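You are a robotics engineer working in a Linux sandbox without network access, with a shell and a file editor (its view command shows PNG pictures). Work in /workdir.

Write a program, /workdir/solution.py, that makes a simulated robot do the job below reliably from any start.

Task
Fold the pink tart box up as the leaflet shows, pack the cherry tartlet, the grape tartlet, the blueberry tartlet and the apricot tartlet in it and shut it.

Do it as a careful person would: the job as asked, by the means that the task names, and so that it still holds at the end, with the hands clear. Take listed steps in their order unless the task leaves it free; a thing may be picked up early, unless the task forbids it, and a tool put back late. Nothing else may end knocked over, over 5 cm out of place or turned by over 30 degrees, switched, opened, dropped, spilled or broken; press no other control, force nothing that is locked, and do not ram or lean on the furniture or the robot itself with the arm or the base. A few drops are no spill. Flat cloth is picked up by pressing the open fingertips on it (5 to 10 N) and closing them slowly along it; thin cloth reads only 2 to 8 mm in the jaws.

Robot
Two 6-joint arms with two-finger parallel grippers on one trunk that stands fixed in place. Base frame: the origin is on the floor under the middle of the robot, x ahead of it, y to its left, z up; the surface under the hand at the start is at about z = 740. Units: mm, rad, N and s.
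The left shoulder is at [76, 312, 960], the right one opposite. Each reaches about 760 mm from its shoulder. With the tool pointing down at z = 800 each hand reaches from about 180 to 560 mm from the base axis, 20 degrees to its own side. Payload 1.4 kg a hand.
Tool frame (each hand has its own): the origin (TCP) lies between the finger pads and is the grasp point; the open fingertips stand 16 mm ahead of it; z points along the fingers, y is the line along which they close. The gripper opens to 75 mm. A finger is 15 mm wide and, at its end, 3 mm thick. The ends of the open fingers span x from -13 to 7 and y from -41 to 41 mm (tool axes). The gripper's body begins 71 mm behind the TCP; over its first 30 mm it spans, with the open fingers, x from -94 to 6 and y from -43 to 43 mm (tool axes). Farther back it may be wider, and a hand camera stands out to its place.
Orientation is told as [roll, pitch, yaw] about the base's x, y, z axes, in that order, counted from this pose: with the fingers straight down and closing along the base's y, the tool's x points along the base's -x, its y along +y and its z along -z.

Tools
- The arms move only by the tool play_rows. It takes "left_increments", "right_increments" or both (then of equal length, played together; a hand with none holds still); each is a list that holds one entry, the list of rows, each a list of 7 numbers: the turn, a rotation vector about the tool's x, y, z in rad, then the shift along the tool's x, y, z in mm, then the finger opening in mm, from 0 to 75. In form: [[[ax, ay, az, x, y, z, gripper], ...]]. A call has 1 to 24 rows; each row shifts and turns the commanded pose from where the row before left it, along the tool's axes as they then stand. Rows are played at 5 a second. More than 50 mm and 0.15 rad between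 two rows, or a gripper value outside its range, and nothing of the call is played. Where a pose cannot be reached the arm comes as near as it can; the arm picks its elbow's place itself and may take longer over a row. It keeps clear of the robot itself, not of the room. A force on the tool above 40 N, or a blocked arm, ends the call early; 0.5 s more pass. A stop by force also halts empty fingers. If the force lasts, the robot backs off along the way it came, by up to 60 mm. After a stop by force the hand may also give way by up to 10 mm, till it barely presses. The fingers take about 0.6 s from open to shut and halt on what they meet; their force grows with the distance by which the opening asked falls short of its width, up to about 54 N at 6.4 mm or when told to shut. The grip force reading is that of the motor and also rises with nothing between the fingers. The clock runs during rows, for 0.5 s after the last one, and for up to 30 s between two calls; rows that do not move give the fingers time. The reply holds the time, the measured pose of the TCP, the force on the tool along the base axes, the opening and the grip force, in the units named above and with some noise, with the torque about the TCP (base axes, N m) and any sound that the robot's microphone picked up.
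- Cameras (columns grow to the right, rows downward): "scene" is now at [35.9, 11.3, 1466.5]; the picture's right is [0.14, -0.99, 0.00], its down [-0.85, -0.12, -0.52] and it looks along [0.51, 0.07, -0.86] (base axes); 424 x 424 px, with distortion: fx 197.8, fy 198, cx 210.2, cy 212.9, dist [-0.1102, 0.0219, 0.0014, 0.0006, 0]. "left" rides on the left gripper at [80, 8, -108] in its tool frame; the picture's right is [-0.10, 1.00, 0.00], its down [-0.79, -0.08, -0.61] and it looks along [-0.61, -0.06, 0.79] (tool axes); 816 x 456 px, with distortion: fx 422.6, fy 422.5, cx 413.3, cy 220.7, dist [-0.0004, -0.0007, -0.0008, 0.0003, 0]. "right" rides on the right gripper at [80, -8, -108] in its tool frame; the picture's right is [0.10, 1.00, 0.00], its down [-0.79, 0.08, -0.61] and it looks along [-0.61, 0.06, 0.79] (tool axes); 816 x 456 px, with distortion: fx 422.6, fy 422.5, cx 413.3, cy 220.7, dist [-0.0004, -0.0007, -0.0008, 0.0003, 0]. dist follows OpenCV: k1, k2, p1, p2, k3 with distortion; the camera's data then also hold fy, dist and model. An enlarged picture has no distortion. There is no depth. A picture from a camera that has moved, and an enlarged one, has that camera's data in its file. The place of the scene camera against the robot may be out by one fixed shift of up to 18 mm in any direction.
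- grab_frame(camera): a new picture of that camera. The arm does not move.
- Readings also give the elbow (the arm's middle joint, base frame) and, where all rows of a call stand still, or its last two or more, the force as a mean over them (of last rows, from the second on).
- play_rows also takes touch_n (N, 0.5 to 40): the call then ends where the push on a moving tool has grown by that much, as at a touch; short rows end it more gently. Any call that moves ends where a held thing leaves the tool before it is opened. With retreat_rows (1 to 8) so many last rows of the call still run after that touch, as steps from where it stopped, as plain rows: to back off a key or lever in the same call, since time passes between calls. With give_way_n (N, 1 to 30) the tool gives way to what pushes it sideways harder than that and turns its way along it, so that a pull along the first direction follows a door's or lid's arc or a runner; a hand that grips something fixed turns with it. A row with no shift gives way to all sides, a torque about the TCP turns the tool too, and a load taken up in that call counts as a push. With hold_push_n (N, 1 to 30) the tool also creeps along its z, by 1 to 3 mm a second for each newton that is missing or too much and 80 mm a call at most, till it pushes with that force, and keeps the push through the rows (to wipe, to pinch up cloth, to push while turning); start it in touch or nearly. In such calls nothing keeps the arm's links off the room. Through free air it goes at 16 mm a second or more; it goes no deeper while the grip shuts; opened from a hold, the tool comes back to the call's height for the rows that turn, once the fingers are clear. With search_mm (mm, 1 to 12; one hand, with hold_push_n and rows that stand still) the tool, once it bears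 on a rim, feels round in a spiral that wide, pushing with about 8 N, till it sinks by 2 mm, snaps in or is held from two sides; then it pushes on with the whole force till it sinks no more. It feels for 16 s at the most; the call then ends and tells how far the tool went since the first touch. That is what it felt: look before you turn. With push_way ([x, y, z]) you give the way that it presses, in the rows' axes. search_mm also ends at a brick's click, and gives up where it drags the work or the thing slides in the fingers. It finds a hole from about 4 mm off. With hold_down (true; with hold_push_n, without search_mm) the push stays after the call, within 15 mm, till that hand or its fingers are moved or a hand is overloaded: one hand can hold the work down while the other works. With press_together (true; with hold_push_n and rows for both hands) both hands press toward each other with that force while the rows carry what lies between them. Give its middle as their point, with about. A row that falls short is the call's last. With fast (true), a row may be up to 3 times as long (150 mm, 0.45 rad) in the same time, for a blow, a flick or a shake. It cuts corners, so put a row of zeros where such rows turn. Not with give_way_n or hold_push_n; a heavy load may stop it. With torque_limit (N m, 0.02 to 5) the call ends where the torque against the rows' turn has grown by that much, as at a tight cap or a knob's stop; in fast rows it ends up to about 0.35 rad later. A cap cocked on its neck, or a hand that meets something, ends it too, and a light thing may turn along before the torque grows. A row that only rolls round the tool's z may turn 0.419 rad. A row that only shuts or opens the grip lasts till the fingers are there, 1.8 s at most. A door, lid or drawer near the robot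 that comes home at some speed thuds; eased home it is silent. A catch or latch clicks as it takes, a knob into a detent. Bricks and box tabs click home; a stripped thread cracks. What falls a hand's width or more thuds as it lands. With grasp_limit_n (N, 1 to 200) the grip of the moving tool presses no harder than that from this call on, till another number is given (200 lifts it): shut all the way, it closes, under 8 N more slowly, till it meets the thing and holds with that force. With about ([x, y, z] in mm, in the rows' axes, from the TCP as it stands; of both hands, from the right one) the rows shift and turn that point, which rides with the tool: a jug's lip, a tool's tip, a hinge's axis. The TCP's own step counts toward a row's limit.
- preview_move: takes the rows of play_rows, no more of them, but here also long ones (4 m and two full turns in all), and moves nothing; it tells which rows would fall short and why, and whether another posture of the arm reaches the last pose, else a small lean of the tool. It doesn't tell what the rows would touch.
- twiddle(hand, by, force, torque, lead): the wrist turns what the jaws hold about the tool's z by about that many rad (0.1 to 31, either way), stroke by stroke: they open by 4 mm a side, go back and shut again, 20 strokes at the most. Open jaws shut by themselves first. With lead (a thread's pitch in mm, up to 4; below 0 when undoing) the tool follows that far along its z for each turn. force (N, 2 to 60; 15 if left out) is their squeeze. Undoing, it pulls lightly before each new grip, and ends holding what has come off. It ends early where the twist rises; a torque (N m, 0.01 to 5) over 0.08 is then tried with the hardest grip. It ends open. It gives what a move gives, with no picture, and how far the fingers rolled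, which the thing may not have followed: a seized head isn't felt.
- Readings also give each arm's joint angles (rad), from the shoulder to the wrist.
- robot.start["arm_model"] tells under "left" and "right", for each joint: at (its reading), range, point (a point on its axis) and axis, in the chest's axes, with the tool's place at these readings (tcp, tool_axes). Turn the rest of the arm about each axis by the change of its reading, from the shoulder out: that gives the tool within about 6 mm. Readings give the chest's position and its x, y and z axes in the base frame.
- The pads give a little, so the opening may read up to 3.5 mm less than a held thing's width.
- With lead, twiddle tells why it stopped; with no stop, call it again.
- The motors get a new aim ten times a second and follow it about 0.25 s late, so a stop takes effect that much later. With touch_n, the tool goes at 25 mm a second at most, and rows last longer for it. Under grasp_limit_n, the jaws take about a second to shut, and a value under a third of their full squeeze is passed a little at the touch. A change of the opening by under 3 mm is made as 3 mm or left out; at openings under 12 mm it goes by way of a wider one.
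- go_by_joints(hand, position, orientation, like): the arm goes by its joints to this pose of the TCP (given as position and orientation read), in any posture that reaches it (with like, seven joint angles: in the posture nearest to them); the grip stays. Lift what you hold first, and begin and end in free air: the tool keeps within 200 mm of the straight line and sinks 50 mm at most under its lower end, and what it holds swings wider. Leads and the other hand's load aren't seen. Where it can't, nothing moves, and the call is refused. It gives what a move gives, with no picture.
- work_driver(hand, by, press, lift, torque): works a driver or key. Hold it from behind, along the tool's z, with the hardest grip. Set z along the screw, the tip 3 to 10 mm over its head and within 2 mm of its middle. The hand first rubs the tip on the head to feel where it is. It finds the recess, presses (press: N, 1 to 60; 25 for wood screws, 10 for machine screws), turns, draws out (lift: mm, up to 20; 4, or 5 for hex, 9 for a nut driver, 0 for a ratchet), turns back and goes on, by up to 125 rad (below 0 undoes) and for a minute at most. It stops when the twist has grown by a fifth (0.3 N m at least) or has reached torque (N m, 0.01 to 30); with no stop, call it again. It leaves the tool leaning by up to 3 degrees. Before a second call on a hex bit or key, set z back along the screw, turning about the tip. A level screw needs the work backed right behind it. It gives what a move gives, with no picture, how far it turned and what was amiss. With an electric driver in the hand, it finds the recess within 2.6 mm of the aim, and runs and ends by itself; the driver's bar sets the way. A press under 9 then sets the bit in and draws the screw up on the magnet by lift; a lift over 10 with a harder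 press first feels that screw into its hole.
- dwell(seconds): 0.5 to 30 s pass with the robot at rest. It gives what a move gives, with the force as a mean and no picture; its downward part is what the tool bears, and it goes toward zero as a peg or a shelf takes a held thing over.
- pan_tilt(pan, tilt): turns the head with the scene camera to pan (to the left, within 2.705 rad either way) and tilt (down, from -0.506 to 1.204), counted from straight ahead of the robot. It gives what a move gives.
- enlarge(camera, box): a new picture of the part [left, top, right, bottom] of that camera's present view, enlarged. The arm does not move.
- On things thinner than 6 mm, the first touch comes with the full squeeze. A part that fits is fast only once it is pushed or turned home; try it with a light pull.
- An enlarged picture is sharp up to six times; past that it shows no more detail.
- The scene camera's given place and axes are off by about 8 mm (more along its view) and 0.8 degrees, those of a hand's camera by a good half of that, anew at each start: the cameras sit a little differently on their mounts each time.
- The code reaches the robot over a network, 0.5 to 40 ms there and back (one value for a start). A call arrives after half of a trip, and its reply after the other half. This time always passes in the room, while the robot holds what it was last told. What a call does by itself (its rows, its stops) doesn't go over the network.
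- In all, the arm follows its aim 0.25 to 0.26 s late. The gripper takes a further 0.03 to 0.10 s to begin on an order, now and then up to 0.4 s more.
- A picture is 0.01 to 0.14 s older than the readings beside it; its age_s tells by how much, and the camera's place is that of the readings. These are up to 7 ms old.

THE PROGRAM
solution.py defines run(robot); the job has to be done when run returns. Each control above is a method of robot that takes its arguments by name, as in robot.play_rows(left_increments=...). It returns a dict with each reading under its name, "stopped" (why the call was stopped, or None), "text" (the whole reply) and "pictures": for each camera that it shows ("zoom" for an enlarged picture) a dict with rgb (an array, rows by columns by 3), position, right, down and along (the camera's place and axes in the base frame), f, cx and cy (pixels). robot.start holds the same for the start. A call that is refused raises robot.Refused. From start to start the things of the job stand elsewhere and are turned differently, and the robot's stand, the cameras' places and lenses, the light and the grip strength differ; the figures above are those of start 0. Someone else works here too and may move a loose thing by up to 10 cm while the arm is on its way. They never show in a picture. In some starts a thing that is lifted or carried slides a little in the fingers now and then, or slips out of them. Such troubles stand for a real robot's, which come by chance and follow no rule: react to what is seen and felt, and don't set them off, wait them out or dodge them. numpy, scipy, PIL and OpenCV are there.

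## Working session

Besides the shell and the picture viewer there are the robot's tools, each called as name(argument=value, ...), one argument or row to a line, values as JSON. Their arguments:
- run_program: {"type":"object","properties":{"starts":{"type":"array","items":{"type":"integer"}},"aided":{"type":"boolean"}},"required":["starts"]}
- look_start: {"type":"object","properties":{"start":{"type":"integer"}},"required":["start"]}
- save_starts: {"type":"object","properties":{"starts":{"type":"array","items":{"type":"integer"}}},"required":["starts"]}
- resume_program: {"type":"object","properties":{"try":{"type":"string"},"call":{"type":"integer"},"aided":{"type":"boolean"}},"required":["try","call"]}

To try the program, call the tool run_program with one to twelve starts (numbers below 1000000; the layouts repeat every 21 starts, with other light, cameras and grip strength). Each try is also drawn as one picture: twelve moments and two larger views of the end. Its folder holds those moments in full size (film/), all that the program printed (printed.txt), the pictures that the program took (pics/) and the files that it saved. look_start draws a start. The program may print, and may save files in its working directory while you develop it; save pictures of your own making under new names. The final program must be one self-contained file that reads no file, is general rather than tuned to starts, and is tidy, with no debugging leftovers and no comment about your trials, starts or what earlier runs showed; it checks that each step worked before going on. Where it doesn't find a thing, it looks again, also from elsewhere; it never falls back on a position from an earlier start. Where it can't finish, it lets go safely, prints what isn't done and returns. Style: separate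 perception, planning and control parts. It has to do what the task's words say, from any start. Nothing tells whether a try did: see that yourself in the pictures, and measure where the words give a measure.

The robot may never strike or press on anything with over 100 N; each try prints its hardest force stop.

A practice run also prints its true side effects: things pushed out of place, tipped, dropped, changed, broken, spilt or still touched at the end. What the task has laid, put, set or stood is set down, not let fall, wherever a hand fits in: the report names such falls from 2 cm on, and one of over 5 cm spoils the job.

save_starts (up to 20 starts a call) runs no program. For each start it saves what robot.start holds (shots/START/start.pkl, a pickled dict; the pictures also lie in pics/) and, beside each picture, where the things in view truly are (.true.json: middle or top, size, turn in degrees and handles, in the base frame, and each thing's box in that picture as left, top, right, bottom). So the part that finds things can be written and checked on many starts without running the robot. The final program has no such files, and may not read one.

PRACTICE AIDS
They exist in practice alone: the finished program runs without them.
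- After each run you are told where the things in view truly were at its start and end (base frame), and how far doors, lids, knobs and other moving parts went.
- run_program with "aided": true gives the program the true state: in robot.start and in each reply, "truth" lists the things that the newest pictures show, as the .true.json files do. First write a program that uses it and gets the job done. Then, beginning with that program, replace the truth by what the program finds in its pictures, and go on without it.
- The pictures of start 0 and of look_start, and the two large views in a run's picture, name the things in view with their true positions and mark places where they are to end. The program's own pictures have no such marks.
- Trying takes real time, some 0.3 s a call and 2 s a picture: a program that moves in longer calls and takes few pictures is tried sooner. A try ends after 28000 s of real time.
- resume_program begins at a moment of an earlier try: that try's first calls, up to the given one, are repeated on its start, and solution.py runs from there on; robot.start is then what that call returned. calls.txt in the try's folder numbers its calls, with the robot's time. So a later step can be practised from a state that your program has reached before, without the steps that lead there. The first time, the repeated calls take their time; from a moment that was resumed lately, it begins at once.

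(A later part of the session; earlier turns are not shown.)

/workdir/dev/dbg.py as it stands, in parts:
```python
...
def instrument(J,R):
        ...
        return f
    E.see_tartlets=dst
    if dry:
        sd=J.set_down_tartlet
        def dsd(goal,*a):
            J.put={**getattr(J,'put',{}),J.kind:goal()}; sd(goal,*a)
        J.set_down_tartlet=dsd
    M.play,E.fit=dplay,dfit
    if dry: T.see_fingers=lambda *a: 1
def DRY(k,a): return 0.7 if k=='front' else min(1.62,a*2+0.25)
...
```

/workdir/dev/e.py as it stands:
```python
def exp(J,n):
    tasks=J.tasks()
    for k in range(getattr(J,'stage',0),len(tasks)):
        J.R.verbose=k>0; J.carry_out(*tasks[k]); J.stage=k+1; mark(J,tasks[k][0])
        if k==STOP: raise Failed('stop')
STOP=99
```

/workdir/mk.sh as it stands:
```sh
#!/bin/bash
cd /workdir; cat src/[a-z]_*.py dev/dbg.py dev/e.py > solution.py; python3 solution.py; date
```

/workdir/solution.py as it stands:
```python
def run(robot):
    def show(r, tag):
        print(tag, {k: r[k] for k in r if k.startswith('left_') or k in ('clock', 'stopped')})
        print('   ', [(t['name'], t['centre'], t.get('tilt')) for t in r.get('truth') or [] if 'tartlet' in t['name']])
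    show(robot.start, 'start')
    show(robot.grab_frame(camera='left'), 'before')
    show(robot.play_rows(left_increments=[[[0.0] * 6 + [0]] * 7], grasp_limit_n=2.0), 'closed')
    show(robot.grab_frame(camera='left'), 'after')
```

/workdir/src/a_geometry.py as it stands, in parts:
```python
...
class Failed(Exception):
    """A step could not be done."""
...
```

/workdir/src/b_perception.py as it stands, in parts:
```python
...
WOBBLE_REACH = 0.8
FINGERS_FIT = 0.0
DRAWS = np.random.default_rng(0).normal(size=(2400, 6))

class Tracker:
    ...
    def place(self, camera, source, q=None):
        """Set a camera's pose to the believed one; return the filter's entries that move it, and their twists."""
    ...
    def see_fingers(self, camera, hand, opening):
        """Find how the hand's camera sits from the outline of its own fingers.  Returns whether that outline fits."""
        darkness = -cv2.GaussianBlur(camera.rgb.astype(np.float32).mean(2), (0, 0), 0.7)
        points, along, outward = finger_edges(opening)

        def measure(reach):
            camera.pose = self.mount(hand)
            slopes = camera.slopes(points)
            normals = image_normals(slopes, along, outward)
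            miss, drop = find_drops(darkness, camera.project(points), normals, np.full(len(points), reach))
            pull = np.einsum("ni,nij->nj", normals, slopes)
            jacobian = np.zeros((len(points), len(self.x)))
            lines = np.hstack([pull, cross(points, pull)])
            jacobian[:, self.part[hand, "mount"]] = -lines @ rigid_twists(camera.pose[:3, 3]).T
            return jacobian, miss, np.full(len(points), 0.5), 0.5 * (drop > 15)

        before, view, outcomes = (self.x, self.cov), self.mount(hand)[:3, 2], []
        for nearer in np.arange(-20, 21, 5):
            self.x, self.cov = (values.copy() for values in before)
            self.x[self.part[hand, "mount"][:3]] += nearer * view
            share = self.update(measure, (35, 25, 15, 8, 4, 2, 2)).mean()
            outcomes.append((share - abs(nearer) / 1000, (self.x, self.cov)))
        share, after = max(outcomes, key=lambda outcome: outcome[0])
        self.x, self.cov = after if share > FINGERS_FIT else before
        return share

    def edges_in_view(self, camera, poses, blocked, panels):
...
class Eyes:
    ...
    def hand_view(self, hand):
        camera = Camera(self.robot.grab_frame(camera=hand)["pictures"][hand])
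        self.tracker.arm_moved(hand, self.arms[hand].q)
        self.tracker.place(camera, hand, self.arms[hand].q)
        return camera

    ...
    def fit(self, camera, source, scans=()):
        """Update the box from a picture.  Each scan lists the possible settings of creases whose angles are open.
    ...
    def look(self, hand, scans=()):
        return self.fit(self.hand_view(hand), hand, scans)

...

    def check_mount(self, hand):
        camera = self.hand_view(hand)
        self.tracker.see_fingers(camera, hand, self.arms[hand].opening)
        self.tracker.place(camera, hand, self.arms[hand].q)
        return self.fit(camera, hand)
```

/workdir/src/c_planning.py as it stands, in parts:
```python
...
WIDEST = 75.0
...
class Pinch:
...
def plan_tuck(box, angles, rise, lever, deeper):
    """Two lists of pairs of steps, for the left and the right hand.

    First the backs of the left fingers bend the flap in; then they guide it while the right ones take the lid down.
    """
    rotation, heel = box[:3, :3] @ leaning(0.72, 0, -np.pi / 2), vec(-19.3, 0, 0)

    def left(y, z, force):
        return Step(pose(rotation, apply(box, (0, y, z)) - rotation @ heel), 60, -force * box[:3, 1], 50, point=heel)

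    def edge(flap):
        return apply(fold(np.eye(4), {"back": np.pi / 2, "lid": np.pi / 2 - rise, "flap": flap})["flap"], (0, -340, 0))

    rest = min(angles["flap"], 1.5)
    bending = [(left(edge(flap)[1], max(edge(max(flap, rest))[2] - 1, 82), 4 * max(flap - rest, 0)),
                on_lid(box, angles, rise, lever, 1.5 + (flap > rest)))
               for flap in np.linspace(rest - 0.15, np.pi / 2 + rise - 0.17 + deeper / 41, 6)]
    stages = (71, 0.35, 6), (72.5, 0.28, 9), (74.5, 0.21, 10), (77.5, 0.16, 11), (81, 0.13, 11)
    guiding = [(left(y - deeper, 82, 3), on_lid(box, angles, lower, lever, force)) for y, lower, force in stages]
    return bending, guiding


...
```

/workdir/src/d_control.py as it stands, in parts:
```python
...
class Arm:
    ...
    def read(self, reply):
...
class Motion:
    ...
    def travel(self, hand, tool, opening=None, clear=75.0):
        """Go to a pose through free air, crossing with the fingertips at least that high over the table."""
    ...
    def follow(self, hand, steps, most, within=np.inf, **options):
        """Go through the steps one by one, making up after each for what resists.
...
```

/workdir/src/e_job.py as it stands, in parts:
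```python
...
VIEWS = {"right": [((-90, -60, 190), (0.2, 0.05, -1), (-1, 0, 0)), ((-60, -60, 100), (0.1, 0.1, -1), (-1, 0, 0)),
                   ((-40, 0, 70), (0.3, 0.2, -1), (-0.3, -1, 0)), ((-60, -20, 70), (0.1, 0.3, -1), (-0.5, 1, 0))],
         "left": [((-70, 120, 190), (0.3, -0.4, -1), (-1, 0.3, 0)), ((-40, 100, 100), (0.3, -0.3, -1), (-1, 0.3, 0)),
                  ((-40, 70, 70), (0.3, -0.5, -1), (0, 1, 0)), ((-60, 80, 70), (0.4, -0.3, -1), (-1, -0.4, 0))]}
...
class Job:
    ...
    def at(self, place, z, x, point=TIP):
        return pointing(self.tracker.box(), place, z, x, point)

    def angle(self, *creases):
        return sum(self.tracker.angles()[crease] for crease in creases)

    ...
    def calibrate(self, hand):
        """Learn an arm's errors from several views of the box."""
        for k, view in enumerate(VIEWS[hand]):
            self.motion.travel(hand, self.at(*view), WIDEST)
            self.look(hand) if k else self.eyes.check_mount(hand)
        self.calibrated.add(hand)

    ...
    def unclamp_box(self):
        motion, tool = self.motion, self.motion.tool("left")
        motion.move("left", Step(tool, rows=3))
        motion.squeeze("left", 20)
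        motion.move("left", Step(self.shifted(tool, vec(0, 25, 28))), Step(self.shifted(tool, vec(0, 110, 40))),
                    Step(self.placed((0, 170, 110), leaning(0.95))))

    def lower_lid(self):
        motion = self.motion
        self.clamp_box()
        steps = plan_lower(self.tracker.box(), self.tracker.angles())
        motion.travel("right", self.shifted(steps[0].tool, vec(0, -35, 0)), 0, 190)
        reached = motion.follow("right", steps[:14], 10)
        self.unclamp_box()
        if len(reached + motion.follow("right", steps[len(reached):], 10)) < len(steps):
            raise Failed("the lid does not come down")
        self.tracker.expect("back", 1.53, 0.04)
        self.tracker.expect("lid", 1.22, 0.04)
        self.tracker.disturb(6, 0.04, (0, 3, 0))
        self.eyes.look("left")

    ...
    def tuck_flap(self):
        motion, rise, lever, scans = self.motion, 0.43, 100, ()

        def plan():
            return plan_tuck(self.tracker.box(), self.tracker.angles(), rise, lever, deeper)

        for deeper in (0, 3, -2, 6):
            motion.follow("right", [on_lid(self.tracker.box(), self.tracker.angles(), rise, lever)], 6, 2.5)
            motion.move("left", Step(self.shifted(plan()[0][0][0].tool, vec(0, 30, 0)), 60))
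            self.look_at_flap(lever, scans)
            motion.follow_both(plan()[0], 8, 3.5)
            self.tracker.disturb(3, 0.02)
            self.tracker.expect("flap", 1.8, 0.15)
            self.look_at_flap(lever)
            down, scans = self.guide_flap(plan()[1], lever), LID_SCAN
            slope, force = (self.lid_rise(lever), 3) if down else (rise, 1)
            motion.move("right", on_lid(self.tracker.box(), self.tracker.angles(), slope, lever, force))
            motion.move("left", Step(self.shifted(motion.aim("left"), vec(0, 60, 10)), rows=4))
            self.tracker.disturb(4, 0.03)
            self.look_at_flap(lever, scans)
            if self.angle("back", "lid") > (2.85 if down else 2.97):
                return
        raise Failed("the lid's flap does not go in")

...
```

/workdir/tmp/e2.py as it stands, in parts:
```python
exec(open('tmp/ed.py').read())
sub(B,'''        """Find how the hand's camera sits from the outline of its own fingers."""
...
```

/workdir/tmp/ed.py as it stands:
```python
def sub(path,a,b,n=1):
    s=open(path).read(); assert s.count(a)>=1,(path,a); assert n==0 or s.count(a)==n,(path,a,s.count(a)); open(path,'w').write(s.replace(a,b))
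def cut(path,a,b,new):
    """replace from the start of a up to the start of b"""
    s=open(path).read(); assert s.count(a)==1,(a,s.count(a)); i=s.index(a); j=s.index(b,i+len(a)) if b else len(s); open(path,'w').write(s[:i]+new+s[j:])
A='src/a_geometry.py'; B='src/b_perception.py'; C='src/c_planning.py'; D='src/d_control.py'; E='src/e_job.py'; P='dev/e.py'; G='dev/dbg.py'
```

```bash
cd /workdir; cat > tmp/e3.py <<'E'
exec(open('tmp/ed.py').read())
sub(B,'FINGERS_FIT = 0.0\n','')
sub(B,'''        self.x, self.cov = after if share > FINGERS_FIT else before
        return share
''','''        self.x, self.cov = after if share > 0.68 else before
        return share > 0.68
''')
cut(B,'    def check_mount(self','\x00','') if False else None
sub(B,'''    def check_mount(self, hand):
        camera = self.hand_view(hand)
        self.tracker.see_fingers(camera, hand, self.arms[hand].opening)
        self.tracker.place(camera, hand, self.arms[hand].q)
        return self.fit(camera, hand)
''','''    def check_mount(self, hand):
        """Like look, but first find how the camera sits.  Returns whether that was found."""
        camera = self.hand_view(hand)
        found = self.tracker.see_fingers(camera, hand, self.arms[hand].opening)
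        self.tracker.place(camera, hand, self.arms[hand].q)
        self.fit(camera, hand)
        return found
''')
sub(E,'''        for k, view in enumerate(VIEWS[hand]):
            self.motion.travel(hand, self.at(*view), WIDEST)
            self.look(hand) if k else self.eyes.check_mount(hand)
''','''        mount_known = False
        for view in VIEWS[hand]:
            self.motion.travel(hand, self.at(*view), WIDEST)
            if mount_known:
                self.look(hand)
            else:
                mount_known = self.eyes.check_mount(hand)
''')
sub(C,'max(edge(max(flap, rest))[2] - 1, 82)','max(edge(max(flap, rest))[2] - 1, 84)')
sub(C,'stages = (71, 0.35, 6), (72.5, 0.28, 9), (74.5, 0.21, 10), (77.5, 0.16, 11), (81, 0.13, 11)','stages = (71.5, 0.35, 6), (73.5, 0.28, 9), (75.5, 0.21, 10), (78.5, 0.16, 11), (82, 0.13, 11)')
sub(C,'guiding = [(left(y - deeper, 82, 3)','guiding = [(left(y - deeper, 87, 3)')
sub(C,'''then they guide it while the right ones take the lid down.
''','''then they guide it while the right ones take the lid down.
    The flap drags them down with it, so they keep well above the front wall, on which they would jam.
''')
sub(E,'''        reached = motion.follow("right", steps[:14], 10)
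        self.unclamp_box()
        if len(reached + motion.follow("right", steps[len(reached):], 10)) < len(steps):
            raise Failed("the lid does not come down")
''','''        if len(motion.follow("right", steps[:14], 10)) < 14:
            raise Failed("the back wall does not go home")
        self.unclamp_box()
        if len(motion.follow("right", steps[14:], 10)) < len(steps[14:]):
            raise Failed("the lid does not come down")
''')
sub(E,'''            if self.angle("back", "lid") > (2.85 if down else 2.97):
                return
''','''            if self.angle("back", "lid") > (2.85 if self.angle("flap") > 1.4 else 3.07):
                return
''')
E
python3 tmp/e3.py; sed -i 's/if dry: T.see_fingers=lambda \*a: 1/if dry: T.see_fingers=lambda *a: True\n    after(E,"check_mount",lambda r,h:f"  mount {h} {r} {T.get(h,"mount")[:3].round(1)}")/' dev/dbg.py; ./mk.sh && python3 dev/dry.py 5 2>&1 | tail -3 | cut -c1-100
```

```text
5 ok 676 s; lowest over y>0/35: carry_out/attempt/raise_sides/hold/travel 32/54 carry_out/attempt/ra
 margins carry_out/attempt/pack_all/move_box 0.13 carry_out/attempt/pack_all/move_box/leave_side 0.1
 trunk carry_out/attempt/pack_all/move_box/grip_side/travel 122 carry_out/attempt/pack_all/move_box/
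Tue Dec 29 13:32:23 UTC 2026
```

run_program(
  starts=[20,158,160,161,181,182,183,184,185,186,187,188],
  aided=true,
)

```text
start 20: the program ran to its end; ended at 1068 s after 670 calls; force stops 0; side effects: none; picture: runs/092_start20/film.png
truly, at the start (base frame, mm): pink tart box middle [460.0, -254.0, 742.0], turned -180.0 degrees; cherry tartlet middle [418.0, 32.0, 762.0], turned 80.0 degrees; pink tart box inside top [460.0, -256.0, 743.0], turned -180.0 degrees; grape tartlet middle [432.0, 117.0, 762.0], turned 103.0 degrees; blueberry tartlet middle [319.0, 49.0, 762.0], turned 126.0 degrees; apricot tartlet middle [334.0, 134.0, 762.0], turned 149.0 degrees; pink tart box right side middle [354.0, -254.0, 742.0], turned to -0.0 degrees (shut 90.0, open 0.0); pink tart box right front ear middle [354.0, -142.0, 741.0], turned to 0.0 degrees (shut 90.0, open 0.0); pink tart box front wall middle [460.0, -143.0, 741.0], turned to 0.0 degrees (shut 90.0, open 0.0); pink tart box right back ear middle [354.0, -365.0, 742.0], turned to -0.0 degrees (shut 90.0, open 0.0); pink tart box wall top middle [460.0, -115.0, 741.0], turned to -0.0 degrees (shut 90.0, open 0.0); pink tart box inner wall middle [460.0, -87.0, 741.0], turned to -0.0 degrees (shut 90.0, open 0.0); pink tart box back wall middle [460.0, -365.0, 742.0], turned to -0.0 degrees (shut 90.0, open 0.0); pink tart box left side middle [566.0, -254.0, 742.0], turned to -0.0 degrees (shut 90.0, open 0.0); pink tart box left front ear middle [566.0, -141.0, 741.0], turned to 0.0 degrees (shut 90.0, open 0.0); pink tart box right lid wing middle [364.0, -475.0, 741.0], turned to 0.0 degrees (shut 90.0, open 0.0)
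truly, at the end (base frame, mm): pink tart box middle [380.0, -136.0, 741.0], turned 178.0 degrees; pink tart box right back ear middle [322.0, -217.0, 766.0], turned to 89.4 degrees (shut 90.0, open 0.0); pink tart box back wall middle [376.0, -223.0, 766.0], turned to 87.6 degrees (shut 90.0, open 0.0); pink tart box right lid wing middle [305.0, -137.0, 768.0], turned to 96.6 degrees (shut 90.0, open 0.0); pink tart box right side middle [298.0, -132.0, 766.0], turned to 90.2 degrees (shut 90.0, open 0.0); pink tart box lid middle [379.0, -143.0, 787.0], turned to 94.7 degrees (shut 90.0, open 0.0); pink tart box left lid wing middle [456.0, -143.0, 768.0], turned to 90.7 degrees (shut 90.0, open 0.0); pastry board middle [375.0, 87.0, 746.0], turned 82.0 degrees; pink tart box left side middle [461.0, -139.0, 766.0], turned to 90.3 degrees (shut 90.0, open 0.0); pink tart box wall top middle [383.0, -52.0, 790.0], turned to 92.0 degrees (shut 90.0, open 0.0); pink tart box lid flap middle [383.0, -60.0, 764.0], turned to 84.9 degrees (shut 90.0, open 0.0); pink tart box inner wall middle [383.0, -56.0, 766.0], turned to 87.2 degrees (shut 90.0, open 0.0)
truly, parts that move: pink tart box right side turns from 90 (shut) to 0 (open) degrees: -0 at the start, -0 to 161.6 on the way, 90.2 at the end; pink tart box right front ear turns from 90 (shut) to 0 (open) degrees: 0 at the start, -78.9 to 154.9 on the way, 89.6 at the end; pink tart box front wall turns from 90 (shut) to 0 (open) degrees: 0 at the start, 0 to 90.7 on the way, 89.4 at the end; pink tart box right back ear turns from 90 (shut) to 0 (open) degrees: -0 at the start, -78.9 to 151.7 on the way, 89.4 at the end; pink tart box wall top turns from 90 (shut) to 0 (open) degrees: -0 at the start, -0.2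 to 98.3 on the way, 92 at the end; pink tart box inner wall turns from 90 (shut) to 0 (open) degrees: -0 at the start, -0 to 110.8 on the way, 87.2 at the end; pink tart box back wall turns from 90 (shut) to 0 (open) degrees: -0 at the start, -0.8 to 90.5 on the way, 87.6 at the end; pink tart box left side turns from 90 (shut) to 0 (open) degrees: -0 at the start, -0 to 142.8 on the way, 90.3 at the end

start 158: the program ran to its end; ended at 1245 s after 753 calls; force stops 0; side effects: none; picture: runs/092_start158/film.png
truly, at the start (base frame, mm): pink tart box middle [360.0, -191.0, 742.0], turned 180.0 degrees; cherry tartlet middle [347.0, 256.0, 762.0], turned 153.0 degrees; pink tart box inside top [360.0, -193.0, 743.0], turned 180.0 degrees; grape tartlet middle [270.0, 295.0, 762.0], turned 176.0 degrees; blueberry tartlet middle [301.0, 167.0, 762.0], turned -161.0 degrees; apricot tartlet middle [225.0, 206.0, 762.0], turned -138.0 degrees; pastry board middle [286.0, 231.0, 746.0], turned 153.0 degrees; pink tart box right front ear middle [254.0, -79.0, 741.0], turned to 0.0 degrees (shut 90.0, open 0.0); pink tart box wall top middle [360.0, -52.0, 741.0], turned to -0.0 degrees (shut 90.0, open 0.0); pink tart box front wall middle [360.0, -80.0, 741.0], turned to 0.0 degrees (shut 90.0, open 0.0); pink tart box inner wall middle [360.0, -25.0, 741.0], turned to -0.0 degrees (shut 90.0, open 0.0); pink tart box right side middle [254.0, -191.0, 742.0], turned to -0.0 degrees (shut 90.0, open 0.0); pink tart box left front ear middle [466.0, -79.0, 741.0], turned to 0.0 degrees (shut 90.0, open 0.0); pink tart box left side middle [466.0, -191.0, 742.0], turned to -0.0 degrees (shut 90.0, open 0.0); pink tart box right back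 ear middle [254.0, -302.0, 742.0], turned to -0.0 degrees (shut 90.0, open 0.0); pink tart box back wall middle [360.0, -303.0, 742.0], turned to -0.0 degrees (shut 90.0, open 0.0)
truly, at the end (base frame, mm): pink tart box middle [382.0, -125.0, 741.0], turned 179.0 degrees; pastry board middle [286.0, 231.0, 746.0], turned 153.0 degrees; pink tart box right back ear middle [327.0, -207.0, 766.0], turned to 89.5 degrees (shut 90.0, open 0.0); pink tart box back wall middle [380.0, -212.0, 766.0], turned to 87.6 degrees (shut 90.0, open 0.0); pink tart box right lid wing middle [306.0, -128.0, 768.0], turned to 94.0 degrees (shut 90.0, open 0.0); pink tart box right side middle [301.0, -123.0, 766.0], turned to 90.3 degrees (shut 90.0, open 0.0); pink tart box lid middle [382.0, -132.0, 787.0], turned to 94.7 degrees (shut 90.0, open 0.0); pink tart box left lid wing middle [459.0, -131.0, 768.0], turned to 90.3 degrees (shut 90.0, open 0.0); pink tart box left side middle [464.0, -126.0, 766.0], turned to 89.6 degrees (shut 90.0, open 0.0); pink tart box right front ear middle [332.0, -40.0, 766.0], turned to 89.6 degrees (shut 90.0, open 0.0); pink tart box wall top middle [384.0, -41.0, 791.0], turned to 90.1 degrees (shut 90.0, open 0.0); pink tart box lid flap middle [384.0, -50.0, 764.0], turned to 85.0 degrees (shut 90.0, open 0.0); pink tart box inner wall middle [384.0, -45.0, 766.0], turned to 89.0 degrees (shut 90.0, open 0.0)
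truly, parts that move: pink tart box right front ear turns from 90 (shut) to 0 (open) degrees: 0 at the start, -77.2 to 155.6 on the way, 89.6 at the end; pink tart box wall top turns from 90 (shut) to 0 (open) degrees: -0 at the start, -0.2 to 98.2 on the way, 90.1 at the end; pink tart box front wall turns from 90 (shut) to 0 (open) degrees: 0 at the start, 0 to 90.8 on the way, 89.4 at the end; pink tart box inner wall turns from 90 (shut) to 0 (open) degrees: -0 at the start, -0 to 107.5 on the way, 89 at the end; pink tart box right side turns from 90 (shut) to 0 (open) degrees: -0 at the start, -0 to 160.6 on the way, 90.3 at the end; pink tart box left front ear turns from 90 (shut) to 0 (open) degrees: 0 at the start, -20.8 to 155 on the way, 89.6 at the end; pink tart box left side turns from 90 (shut) to 0 (open) degrees: -0 at the start, -0 to 143.7 on the way, 89.6 at the end; pink tart box right back ear turns from 90 (shut) to 0 (open) degrees: -0 at the start, -77.2 to 152.1 on the way, 89.5 at the end

start 160: the program ran to its end; ended at 1039 s after 640 calls; force stops 0; side effects: none; picture: runs/092_start160/film.png
truly, at the start (base frame, mm): pink tart box middle [510.0, -141.0, 742.0], turned 180.0 degrees; cherry tartlet middle [547.0, 182.0, 762.0], turned 100.0 degrees; pink tart box inside top [510.0, -143.0, 743.0], turned 180.0 degrees; grape tartlet middle [532.0, 267.0, 762.0], turned 123.0 degrees; blueberry tartlet middle [448.0, 165.0, 762.0], turned 146.0 degrees; apricot tartlet middle [433.0, 249.0, 762.0], turned 169.0 degrees; pink tart box right front ear middle [404.0, -29.0, 741.0], turned to 0.0 degrees (shut 90.0, open 0.0); pink tart box right side middle [404.0, -141.0, 742.0], turned to -0.0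 degrees (shut 90.0, open 0.0); pink tart box right back ear middle [404.0, -252.0, 742.0], turned to -0.0 degrees (shut 90.0, open 0.0); pink tart box front wall middle [510.0, -30.0, 741.0], turned to 0.0 degrees (shut 90.0, open 0.0); pink tart box wall top middle [510.0, -2.0, 741.0], turned to -0.0 degrees (shut 90.0, open 0.0); pink tart box inner wall middle [510.0, 25.0, 741.0], turned to -0.0 degrees (shut 90.0, open 0.0); pink tart box back wall middle [510.0, -253.0, 742.0], turned to -0.0 degrees (shut 90.0, open 0.0); pink tart box right lid wing middle [414.0, -362.0, 741.0], turned to 0.0 degrees (shut 90.0, open 0.0); pink tart box left front ear middle [616.0, -29.0, 741.0], turned to 0.0 degrees (shut 90.0, open 0.0); pink tart box left side middle [616.0, -141.0, 742.0], turned to -0.0 degrees (shut 90.0, open 0.0)
truly, at the end (base frame, mm): pink tart box middle [369.0, -143.0, 741.0], turned 178.0 degrees; pink tart box right back ear middle [312.0, -225.0, 766.0], turned to 89.5 degrees (shut 90.0, open 0.0); pink tart box back wall middle [366.0, -231.0, 766.0], turned to 87.8 degrees (shut 90.0, open 0.0); pink tart box right lid wing middle [292.0, -145.0, 768.0], turned to 90.9 degrees (shut 90.0, open 0.0); pink tart box right side middle [288.0, -140.0, 766.0], turned to 90.0 degrees (shut 90.0, open 0.0); pink tart box lid middle [369.0, -150.0, 787.0], turned to 94.5 degrees (shut 90.0, open 0.0); pastry board middle [490.0, 216.0, 746.0], turned 100.0 degrees; pink tart box left lid wing middle [446.0, -151.0, 768.0], turned to 91.1 degrees (shut 90.0, open 0.0); pink tart box left side middle [451.0, -146.0, 766.0], turned to 89.6 degrees (shut 90.0, open 0.0); pink tart box wall top middle [372.0, -60.0, 790.0], turned to 91.7 degrees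 (shut 90.0, open 0.0); pink tart box lid flap middle [372.0, -68.0, 764.0], turned to 85.2 degrees (shut 90.0, open 0.0); pink tart box inner wall middle [372.0, -64.0, 766.0], turned to 87.4 degrees (shut 90.0, open 0.0); pink tart box front wall middle [372.0, -57.0, 766.0], turned to 89.4 degrees (shut 90.0, open 0.0)
truly, parts that move: pink tart box right front ear turns from 90 (shut) to 0 (open) degrees: 0 at the start, -78.1 to 150.6 on the way, 89.6 at the end; pink tart box right side turns from 90 (shut) to 0 (open) degrees: -0 at the start, -0 to 160.8 on the way, 90 at the end; pink tart box right back ear turns from 90 (shut) to 0 (open) degrees: -0 at the start, -78 to 150.1 on the way, 89.5 at the end; pink tart box front wall turns from 90 (shut) to 0 (open) degrees: 0 at the start, 0 to 90.9 on the way, 89.4 at the end; pink tart box wall top turns from 90 (shut) to 0 (open) degrees: -0 at the start, -0.2 to 98.3 on the way, 91.7 at the end; pink tart box inner wall turns from 90 (shut) to 0 (open) degrees: -0 at the start, -0 to 109 on the way, 87.4 at the end; pink tart box back wall turns from 90 (shut) to 0 (open) degrees: -0 at the start, -0.8 to 90.5 on the way, 87.8 at the end; pink tart box right lid wing turns from 90 (shut) to 0 (open) degrees: 0 at the start, 0 to 158.5 on the way, 90.9 at the end

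start 161: the program ran to its end; ended at 1199 s after 755 calls; force stops 1, the hardest at 40 N; side effects: none; picture: runs/092_start161/film.png
truly, at the start (base frame, mm): pink tart box middle [410.0, -241.0, 742.0], turned 180.0 degrees; cherry tartlet middle [373.0, 181.0, 762.0], turned 164.0 degrees; pink tart box inside top [410.0, -243.0, 743.0], turned 180.0 degrees; grape tartlet middle [290.0, 205.0, 762.0], turned -173.0 degrees; blueberry tartlet middle [345.0, 85.0, 762.0], turned -150.0 degrees; apricot tartlet middle [262.0, 109.0, 762.0], turned -127.0 degrees; pink tart box right front ear middle [304.0, -129.0, 741.0], turned to 0.0 degrees (shut 90.0, open 0.0); pink tart box front wall middle [410.0, -130.0, 741.0], turned to 0.0 degrees (shut 90.0, open 0.0); pink tart box wall top middle [410.0, -102.0, 741.0], turned to -0.0 degrees (shut 90.0, open 0.0); pink tart box inner wall middle [410.0, -75.0, 741.0], turned to -0.0 degrees (shut 90.0, open 0.0); pink tart box right side middle [304.0, -241.0, 742.0], turned to -0.0 degrees (shut 90.0, open 0.0); pink tart box left front ear middle [516.0, -129.0, 741.0], turned to 0.0 degrees (shut 90.0, open 0.0); pink tart box right back ear middle [304.0, -352.0, 742.0], turned to -0.0 degrees (shut 90.0, open 0.0); pink tart box left side middle [516.0, -242.0, 742.0], turned to -0.0 degrees (shut 90.0, open 0.0); pink tart box back wall middle [410.0, -353.0, 742.0], turned to -0.0 degrees (shut 90.0, open 0.0); pastry board middle [317.0, 145.0, 746.0], turned 164.0 degrees
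truly, at the end (base frame, mm): pink tart box middle [376.0, -135.0, 741.0], turned -178.0 degrees; pink tart box right back ear middle [325.0, -220.0, 766.0], turned to 89.5 degrees (shut 90.0, open 0.0); pink tart box back wall middle [378.0, -222.0, 766.0], turned to 88.3 degrees (shut 90.0, open 0.0); pink tart box right lid wing middle [301.0, -141.0, 768.0], turned to 96.6 degrees (shut 90.0, open 0.0); pink tart box right side middle [295.0, -137.0, 766.0], turned to 90.5 degrees (shut 90.0, open 0.0); pastry board middle [317.0, 145.0, 746.0], turned 164.0 degrees; pink tart box lid middle [376.0, -141.0, 787.0], turned to 94.0 degrees (shut 90.0, open 0.0); pink tart box left lid wing middle [453.0, -136.0, 768.0], turned to 90.1 degrees (shut 90.0, open 0.0); pink tart box left side middle [458.0, -132.0, 766.0], turned to 89.6 degrees (shut 90.0, open 0.0); pink tart box wall top middle [373.0, -51.0, 791.0], turned to 90.1 degrees (shut 90.0, open 0.0); pink tart box lid flap middle [374.0, -59.0, 764.0], turned to 85.8 degrees (shut 90.0, open 0.0); pink tart box inner wall middle [374.0, -55.0, 766.0], turned to 89.0 degrees (shut 90.0, open 0.0); pink tart box front wall middle [373.0, -48.0, 766.0], turned to 89.4 degrees (shut 90.0, open 0.0)
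truly, parts that move: pink tart box right front ear turns from 90 (shut) to 0 (open) degrees: 0 at the start, -78.9 to 155.7 on the way, 89.6 at the end; pink tart box front wall turns from 90 (shut) to 0 (open) degrees: 0 at the start, 0 to 91.2 on the way, 89.4 at the end; pink tart box wall top turns from 90 (shut) to 0 (open) degrees: -0 at the start, -0.2 to 98.1 on the way, 90.1 at the end; pink tart box inner wall turns from 90 (shut) to 0 (open) degrees: -0 at the start, -0 to 111.1 on the way, 89 at the end; pink tart box right side turns from 90 (shut) to 0 (open) degrees: -0 at the start, -0 to 161.5 on the way, 90.5 at the end; pink tart box left front ear turns from 90 (shut) to 0 (open) degrees: 0 at the start, -17.3 to 156.9 on the way, 89.6 at the end; pink tart box right back ear turns from 90 (shut) to 0 (open) degrees: -0 at the start, -78.9 to 152.9 on the way, 89.5 at the end; pink tart box left side turns from 90 (shut) to 0 (open) degrees: -0 at the start, -0 to 142.4 on the way, 89.6 at the end

start 181: the program ran to its end; ended at 1080 s after 681 calls; force stops 0; side effects: none; picture: runs/092_start181/film.png
truly, at the start (base frame, mm): pink tart box middle [510.0, -142.0, 742.0], turned 180.0 degrees; cherry tartlet middle [547.0, 182.0, 762.0], turned 100.0 degrees; pink tart box inside top [510.0, -143.0, 743.0], turned 180.0 degrees; grape tartlet middle [532.0, 267.0, 762.0], turned 123.0 degrees; blueberry tartlet middle [448.0, 164.0, 762.0], turned 146.0 degrees; apricot tartlet middle [433.0, 249.0, 762.0], turned 169.0 degrees; pink tart box right side middle [404.0, -141.0, 742.0], turned to -0.0 degrees (shut 90.0, open 0.0); pink tart box right front ear middle [404.0, -29.0, 741.0], turned to 0.0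 degrees (shut 90.0, open 0.0); pink tart box right back ear middle [404.0, -252.0, 742.0], turned to -0.0 degrees (shut 90.0, open 0.0); pink tart box front wall middle [510.0, -30.0, 741.0], turned to 0.0 degrees (shut 90.0, open 0.0); pink tart box wall top middle [510.0, -2.0, 741.0], turned to -0.0 degrees (shut 90.0, open 0.0); pink tart box inner wall middle [510.0, 25.0, 741.0], turned to -0.0 degrees (shut 90.0, open 0.0); pink tart box back wall middle [510.0, -253.0, 742.0], turned to -0.0 degrees (shut 90.0, open 0.0); pink tart box right lid wing middle [414.0, -362.0, 741.0], turned to 0.0 degrees (shut 90.0, open 0.0); pink tart box left side middle [616.0, -142.0, 742.0], turned to -0.0 degrees (shut 90.0, open 0.0); pink tart box left front ear middle [616.0, -29.0, 741.0], turned to 0.0 degrees (shut 90.0, open 0.0)
truly, at the end (base frame, mm): pink tart box middle [377.0, -139.0, 741.0], turned 178.0 degrees; pink tart box right back ear middle [320.0, -221.0, 766.0], turned to 89.5 degrees (shut 90.0, open 0.0); pink tart box back wall middle [374.0, -226.0, 766.0], turned to 87.8 degrees (shut 90.0, open 0.0); pink tart box right lid wing middle [301.0, -141.0, 768.0], turned to 95.7 degrees (shut 90.0, open 0.0); pink tart box right side middle [296.0, -136.0, 766.0], turned to 90.9 degrees (shut 90.0, open 0.0); pink tart box lid middle [376.0, -146.0, 787.0], turned to 94.5 degrees (shut 90.0, open 0.0); pastry board middle [490.0, 216.0, 746.0], turned 100.0 degrees; pink tart box left lid wing middle [454.0, -146.0, 768.0], turned to 88.2 degrees (shut 90.0, open 0.0); pink tart box left side middle [458.0, -142.0, 766.0], turned to 89.6 degrees (shut 90.0, open 0.0); pink tart box right front ear middle [328.0, -54.0, 766.0], turned to 89.6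 degrees (shut 90.0, open 0.0); pink tart box wall top middle [380.0, -55.0, 790.0], turned to 91.2 degrees (shut 90.0, open 0.0); pink tart box lid flap middle [379.0, -64.0, 764.0], turned to 85.2 degrees (shut 90.0, open 0.0); pink tart box inner wall middle [379.0, -59.0, 766.0], turned to 87.9 degrees (shut 90.0, open 0.0)
truly, parts that move: pink tart box right side turns from 90 (shut) to 0 (open) degrees: -0 at the start, -0 to 161.5 on the way, 90.9 at the end; pink tart box right front ear turns from 90 (shut) to 0 (open) degrees: 0 at the start, -78.9 to 154.4 on the way, 89.6 at the end; pink tart box right back ear turns from 90 (shut) to 0 (open) degrees: -0 at the start, -78.9 to 150.9 on the way, 89.5 at the end; pink tart box front wall turns from 90 (shut) to 0 (open) degrees: 0 at the start, -0.6 to 91.2 on the way, 89.4 at the end; pink tart box wall top turns from 90 (shut) to 0 (open) degrees: -0 at the start, -0.2 to 98.3 on the way, 91.2 at the end; pink tart box inner wall turns from 90 (shut) to 0 (open) degrees: -0 at the start, -0 to 111.4 on the way, 87.9 at the end; pink tart box back wall turns from 90 (shut) to 0 (open) degrees: -0 at the start, -0.7 to 90.5 on the way, 87.8 at the end; pink tart box right lid wing turns from 90 (shut) to 0 (open) degrees: 0 at the start, 0 to 166.9 on the way, 95.7 at the end

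start 182: the program ran to its end; ended at 1069 s after 673 calls; force stops 1, the hardest at 40 N; side effects: none; picture: runs/092_start182/film.png
truly, at the start (base frame, mm): pink tart box middle [410.0, -241.0, 742.0], turned 180.0 degrees; cherry tartlet middle [373.0, 181.0, 762.0], turned 164.0 degrees; pink tart box inside top [410.0, -243.0, 743.0], turned 180.0 degrees; grape tartlet middle [290.0, 205.0, 762.0], turned -173.0 degrees; blueberry tartlet middle [345.0, 85.0, 762.0], turned -150.0 degrees; apricot tartlet middle [262.0, 109.0, 762.0], turned -127.0 degrees; pastry board middle [317.0, 145.0, 746.0], turned 164.0 degrees; pink tart box right front ear middle [304.0, -129.0, 741.0], turned to 0.0 degrees (shut 90.0, open 0.0); pink tart box front wall middle [410.0, -130.0, 741.0], turned to 0.0 degrees (shut 90.0, open 0.0); pink tart box right side middle [304.0, -241.0, 742.0], turned to -0.0 degrees (shut 90.0, open 0.0); pink tart box wall top middle [410.0, -102.0, 741.0], turned to -0.0 degrees (shut 90.0, open 0.0); pink tart box inner wall middle [410.0, -75.0, 741.0], turned to -0.0 degrees (shut 90.0, open 0.0); pink tart box left front ear middle [516.0, -129.0, 741.0], turned to 0.0 degrees (shut 90.0, open 0.0); pink tart box left side middle [516.0, -242.0, 742.0], turned to -0.0 degrees (shut 90.0, open 0.0); pink tart box right back ear middle [304.0, -352.0, 742.0], turned to -0.0 degrees (shut 90.0, open 0.0); pink tart box back wall middle [410.0, -353.0, 742.0], turned to -0.0 degrees (shut 90.0, open 0.0)
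truly, at the end (base frame, mm): pink tart box middle [378.0, -128.0, 741.0], turned 179.0 degrees; pink tart box inside top [378.0, -130.0, 743.0], turned 179.0 degrees; pink tart box right back ear middle [323.0, -211.0, 766.0], turned to 89.5 degrees (shut 90.0, open 0.0); pink tart box back wall middle [377.0, -216.0, 766.0], turned to 87.6 degrees (shut 90.0, open 0.0); pink tart box right lid wing middle [303.0, -132.0, 768.0], turned to 95.4 degrees (shut 90.0, open 0.0); pink tart box right side middle [297.0, -127.0, 766.0], turned to 90.3 degrees (shut 90.0, open 0.0); pink tart box lid middle [378.0, -135.0, 787.0], turned to 94.7 degrees (shut 90.0, open 0.0); pastry board middle [317.0, 145.0, 746.0], turned 164.0 degrees; pink tart box left lid wing middle [455.0, -134.0, 768.0], turned to 90.1 degrees (shut 90.0, open 0.0); pink tart box left side middle [460.0, -129.0, 766.0], turned to 89.7 degrees (shut 90.0, open 0.0); pink tart box right front ear middle [327.0, -44.0, 766.0], turned to 89.6 degrees (shut 90.0, open 0.0); pink tart box wall top middle [379.0, -45.0, 790.0], turned to 92.3 degrees (shut 90.0, open 0.0); pink tart box lid flap middle [379.0, -53.0, 764.0], turned to 85.0 degrees (shut 90.0, open 0.0); pink tart box inner wall middle [379.0, -48.0, 766.0], turned to 86.9 degrees (shut 90.0, open 0.0)
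truly, parts that move: pink tart box right front ear turns from 90 (shut) to 0 (open) degrees: 0 at the start, -78.9 to 158.5 on the way, 89.6 at the end; pink tart box front wall turns from 90 (shut) to 0 (open) degrees: 0 at the start, 0 to 91.2 on the way, 89.4 at the end; pink tart box right side turns from 90 (shut) to 0 (open) degrees: -0 at the start, -0 to 161.1 on the way, 90.3 at the end; pink tart box wall top turns from 90 (shut) to 0 (open) degrees: -0 at the start, -0.2 to 98.3 on the way, 92.3 at the end; pink tart box inner wall turns from 90 (shut) to 0 (open) degrees: -0 at the start, -0 to 110.6 on the way, 86.9 at the end; pink tart box left front ear turns from 90 (shut) to 0 (open) degrees: 0 at the start, -25.9 to 151 on the way, 89.6 at the end; pink tart box left side turns from 90 (shut) to 0 (open) degrees: -0 at the start, -0 to 145.6 on the way, 89.7 at the end; pink tart box right back ear turns from 90 (shut) to 0 (open) degrees: -0 at the start, -77.3 to 150.7 on the way, 89.5 at the end

start 183: the program ran to its end; ended at 1083 s after 674 calls; force stops 1, the hardest at 40 N; side effects: none; picture: runs/092_start183/film.png
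truly, at the start (base frame, mm): pink tart box middle [510.0, -192.0, 742.0], turned 180.0 degrees; cherry tartlet middle [494.0, 230.0, 762.0], turned 148.0 degrees; grape tartlet middle [421.0, 276.0, 762.0], turned 171.0 degrees; blueberry tartlet middle [440.0, 146.0, 762.0], turned -166.0 degrees; apricot tartlet middle [367.0, 192.0, 762.0], turned -143.0 degrees; pink tart box right front ear middle [404.0, -79.0, 741.0], turned to 0.0 degrees (shut 90.0, open 0.0); pink tart box right side middle [404.0, -191.0, 742.0], turned to -0.0 degrees (shut 90.0, open 0.0); pink tart box front wall middle [510.0, -80.0, 741.0], turned to 0.0 degrees (shut 90.0, open 0.0); pink tart box wall top middle [510.0, -52.0, 741.0], turned to -0.0 degrees (shut 90.0, open 0.0); pink tart box inner wall middle [510.0, -25.0, 741.0], turned to -0.0 degrees (shut 90.0, open 0.0); pink tart box right back ear middle [404.0, -302.0, 742.0], turned to -0.0 degrees (shut 90.0, open 0.0); pink tart box back wall middle [510.0, -303.0, 742.0], turned to -0.0 degrees (shut 90.0, open 0.0); pink tart box left front ear middle [616.0, -79.0, 741.0], turned to 0.0 degrees (shut 90.0, open 0.0); pastry board middle [431.0, 211.0, 746.0], turned 148.0 degrees; pink tart box left side middle [616.0, -192.0, 742.0], turned to -0.0 degrees (shut 90.0, open 0.0); pink tart box right lid wing middle [414.0, -412.0, 741.0], turned to 0.0 degrees (shut 90.0, open 0.0)
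truly, at the end (base frame, mm): pink tart box middle [388.0, -130.0, 741.0], turned 178.0 degrees; pink tart box inside top [388.0, -131.0, 743.0], turned 178.0 degrees; pink tart box right back ear middle [331.0, -212.0, 766.0], turned to 89.5 degrees (shut 90.0, open 0.0); pink tart box back wall middle [385.0, -217.0, 766.0], turned to 87.6 degrees (shut 90.0, open 0.0); pastry board middle [431.0, 211.0, 746.0], turned 148.0 degrees; pink tart box right lid wing middle [313.0, -132.0, 768.0], turned to 97.3 degrees (shut 90.0, open 0.0); pink tart box right side middle [306.0, -127.0, 766.0], turned to 90.2 degrees (shut 90.0, open 0.0); pink tart box lid middle [387.0, -137.0, 787.0], turned to 94.7 degrees (shut 90.0, open 0.0); pink tart box left lid wing middle [464.0, -136.0, 768.0], turned to 90.5 degrees (shut 90.0, open 0.0); pink tart box left side middle [469.0, -132.0, 766.0], turned to 89.6 degrees (shut 90.0, open 0.0)
truly, parts that move: pink tart box right front ear turns from 90 (shut) to 0 (open) degrees: 0 at the start, -78.8 to 158.2 on the way, 89.6 at the end; pink tart box right side turns from 90 (shut) to 0 (open) degrees: -0 at the start, -0 to 161 on the way, 90.2 at the end; pink tart box front wall turns from 90 (shut) to 0 (open) degrees: 0 at the start, 0 to 90.7 on the way, 89.4 at the end; pink tart box wall top turns from 90 (shut) to 0 (open) degrees: -0 at the start, -0.2 to 98.5 on the way, 91.2 at the end; pink tart box inner wall turns from 90 (shut) to 0 (open) degrees: -0 at the start, -0 to 100.3 on the way, 88 at the end; pink tart box right back ear turns from 90 (shut) to 0 (open) degrees: -0 at the start, -78.7 to 155 on the way, 89.5 at the end; pink tart box back wall turns from 90 (shut) to 0 (open) degrees: -0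 at the start, -1.2 to 90.5 on the way, 87.6 at the end; pink tart box left front ear turns from 90 (shut) to 0 (open) degrees: 0 at the start, -22.5 to 152.3 on the way, 89.6 at the end

start 184: the program ran to its end; ended at 1173 s after 728 calls; force stops 0; side effects: none; picture: runs/092_start184/film.png
truly, at the start (base frame, mm): pink tart box middle [510.0, -142.0, 742.0], turned 180.0 degrees; cherry tartlet middle [506.0, 201.0, 762.0], turned 99.0 degrees; pink tart box inside top [510.0, -143.0, 743.0], turned 180.0 degrees; grape tartlet middle [493.0, 286.0, 762.0], turned 122.0 degrees; blueberry tartlet middle [408.0, 186.0, 762.0], turned 145.0 degrees; apricot tartlet middle [394.0, 271.0, 762.0], turned 168.0 degrees; pastry board middle [450.0, 236.0, 746.0], turned 99.0 degrees; pink tart box right front ear middle [404.0, -29.0, 741.0], turned to 0.0 degrees (shut 90.0, open 0.0); pink tart box right side middle [404.0, -141.0, 742.0], turned to -0.0 degrees (shut 90.0, open 0.0); pink tart box front wall middle [510.0, -30.0, 741.0], turned to 0.0 degrees (shut 90.0, open 0.0); pink tart box right back ear middle [404.0, -252.0, 742.0], turned to -0.0 degrees (shut 90.0, open 0.0); pink tart box wall top middle [510.0, -2.0, 741.0], turned to -0.0 degrees (shut 90.0, open 0.0); pink tart box inner wall middle [510.0, 25.0, 741.0], turned to -0.0 degrees (shut 90.0, open 0.0); pink tart box back wall middle [510.0, -253.0, 742.0], turned to -0.0 degrees (shut 90.0, open 0.0); pink tart box right lid wing middle [414.0, -362.0, 741.0], turned to 0.0 degrees (shut 90.0, open 0.0); pink tart box left front ear middle [616.0, -29.0, 741.0], turned to 0.0 degrees (shut 90.0, open 0.0)
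truly, at the end (base frame, mm): pink tart box middle [375.0, -120.0, 741.0], turned -179.0 degrees; pink tart box inside top [375.0, -122.0, 743.0], turned -179.0 degrees; pink tart box right back ear middle [323.0, -205.0, 766.0], turned to 89.4 degrees (shut 90.0, open 0.0); pink tart box back wall middle [377.0, -208.0, 766.0], turned to 87.6 degrees (shut 90.0, open 0.0); pastry board middle [450.0, 236.0, 746.0], turned 99.0 degrees; pink tart box right lid wing middle [300.0, -126.0, 768.0], turned to 93.8 degrees (shut 90.0, open 0.0); pink tart box right side middle [294.0, -122.0, 766.0], turned to 90.1 degrees (shut 90.0, open 0.0); pink tart box lid middle [375.0, -127.0, 787.0], turned to 94.7 degrees (shut 90.0, open 0.0); pink tart box left lid wing middle [453.0, -123.0, 768.0], turned to 89.1 degrees (shut 90.0, open 0.0); pink tart box left side middle [457.0, -118.0, 766.0], turned to 89.6 degrees (shut 90.0, open 0.0); pink tart box right front ear middle [321.0, -38.0, 766.0], turned to 89.6 degrees (shut 90.0, open 0.0); pink tart box wall top middle [373.0, -36.0, 790.0], turned to 91.7 degrees (shut 90.0, open 0.0)
truly, parts that move: pink tart box right front ear turns from 90 (shut) to 0 (open) degrees: 0 at the start, -77.4 to 155.7 on the way, 89.6 at the end; pink tart box right side turns from 90 (shut) to 0 (open) degrees: -0 at the start, -0 to 160.5 on the way, 90.1 at the end; pink tart box front wall turns from 90 (shut) to 0 (open) degrees: 0 at the start, 0 to 91.3 on the way, 89.4 at the end; pink tart box right back ear turns from 90 (shut) to 0 (open) degrees: -0 at the start, -74.6 to 151.2 on the way, 89.4 at the end; pink tart box wall top turns from 90 (shut) to 0 (open) degrees: -0 at the start, -0.2 to 98.3 on the way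, 91.7 at the end; pink tart box inner wall turns from 90 (shut) to 0 (open) degrees: -0 at the start, -0 to 110.8 on the way, 87.4 at the end; pink tart box back wall turns from 90 (shut) to 0 (open) degrees: -0 at the start, -0.8 to 90.5 on the way, 87.6 at the end; pink tart box right lid wing turns from 90 (shut) to 0 (open) degrees: 0 at the start, 0 to 163 on the way, 93.8 at the end

start 185: the program ran to its end; ended at 1154 s after 705 calls; force stops 0; side effects: none; picture: runs/092_start185/film.png
truly, at the start (base frame, mm): pink tart box middle [460.0, -191.0, 742.0], turned 180.0 degrees; cherry tartlet middle [458.0, 164.0, 762.0], turned 94.0 degrees; pink tart box inside top [460.0, -193.0, 743.0], turned 180.0 degrees; grape tartlet middle [452.0, 249.0, 762.0], turned 117.0 degrees; blueberry tartlet middle [358.0, 157.0, 762.0], turned 140.0 degrees; apricot tartlet middle [352.0, 242.0, 762.0], turned 163.0 degrees; pastry board middle [405.0, 203.0, 746.0], turned 94.0 degrees; pink tart box right front ear middle [354.0, -79.0, 741.0], turned to 0.0 degrees (shut 90.0, open 0.0); pink tart box right side middle [354.0, -191.0, 742.0], turned to -0.0 degrees (shut 90.0, open 0.0); pink tart box front wall middle [460.0, -80.0, 741.0], turned to 0.0 degrees (shut 90.0, open 0.0); pink tart box wall top middle [460.0, -52.0, 741.0], turned to -0.0 degrees (shut 90.0, open 0.0); pink tart box inner wall middle [460.0, -25.0, 741.0], turned to -0.0 degrees (shut 90.0, open 0.0); pink tart box right back ear middle [354.0, -302.0, 742.0], turned to -0.0 degrees (shut 90.0, open 0.0); pink tart box back wall middle [460.0, -303.0, 742.0], turned to -0.0 degrees (shut 90.0, open 0.0); pink tart box left front ear middle [566.0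, -79.0, 741.0], turned to 0.0 degrees (shut 90.0, open 0.0); pink tart box left side middle [566.0, -192.0, 742.0], turned to -0.0 degrees (shut 90.0, open 0.0)
truly, at the end (base frame, mm): pink tart box middle [420.0, -114.0, 741.0], turned -177.0 degrees; pink tart box right back ear middle [370.0, -200.0, 766.0], turned to 89.4 degrees (shut 90.0, open 0.0); pastry board middle [405.0, 203.0, 746.0], turned 94.0 degrees; pink tart box back wall middle [424.0, -203.0, 766.0], turned to 86.1 degrees (shut 90.0, open 0.0); pink tart box right lid wing middle [345.0, -121.0, 792.0], turned to 94.9 degrees (shut 90.0, open 0.0); pink tart box right side middle [339.0, -118.0, 766.0], turned to 90.2 degrees (shut 90.0, open 0.0); pink tart box lid middle [420.0, -125.0, 810.0], turned to 80.1 degrees (shut 90.0, open 0.0)
truly, parts that move: pink tart box right front ear turns from 90 (shut) to 0 (open) degrees: 0 at the start, -78.9 to 154.5 on the way, 89.6 at the end; pink tart box right side turns from 90 (shut) to 0 (open) degrees: -0 at the start, -0 to 161.4 on the way, 90.2 at the end; pink tart box front wall turns from 90 (shut) to 0 (open) degrees: 0 at the start, 0 to 91.2 on the way, 89.4 at the end; pink tart box wall top turns from 90 (shut) to 0 (open) degrees: -0 at the start, -0.2 to 98.3 on the way, 93.2 at the end; pink tart box inner wall turns from 90 (shut) to 0 (open) degrees: -0 at the start, -0 to 110.4 on the way, 86 at the end; pink tart box right back ear turns from 90 (shut) to 0 (open) degrees: -0 at the start, -78.9 to 151.5 on the way, 89.4 at the end; pink tart box back wall turns from 90 (shut) to 0 (open) degrees: -0 at the start, -0.7 to 90.5 on the way, 86.1 at the end; pink tart box left front ear turns from 90 (shut) to 0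 (open) degrees: 0 at the start, -18 to 157.4 on the way, 89.6 at the end

start 186: the program ran to its end; ended at 1070 s after 681 calls; force stops 0; side effects: none; picture: runs/092_start186/film.png
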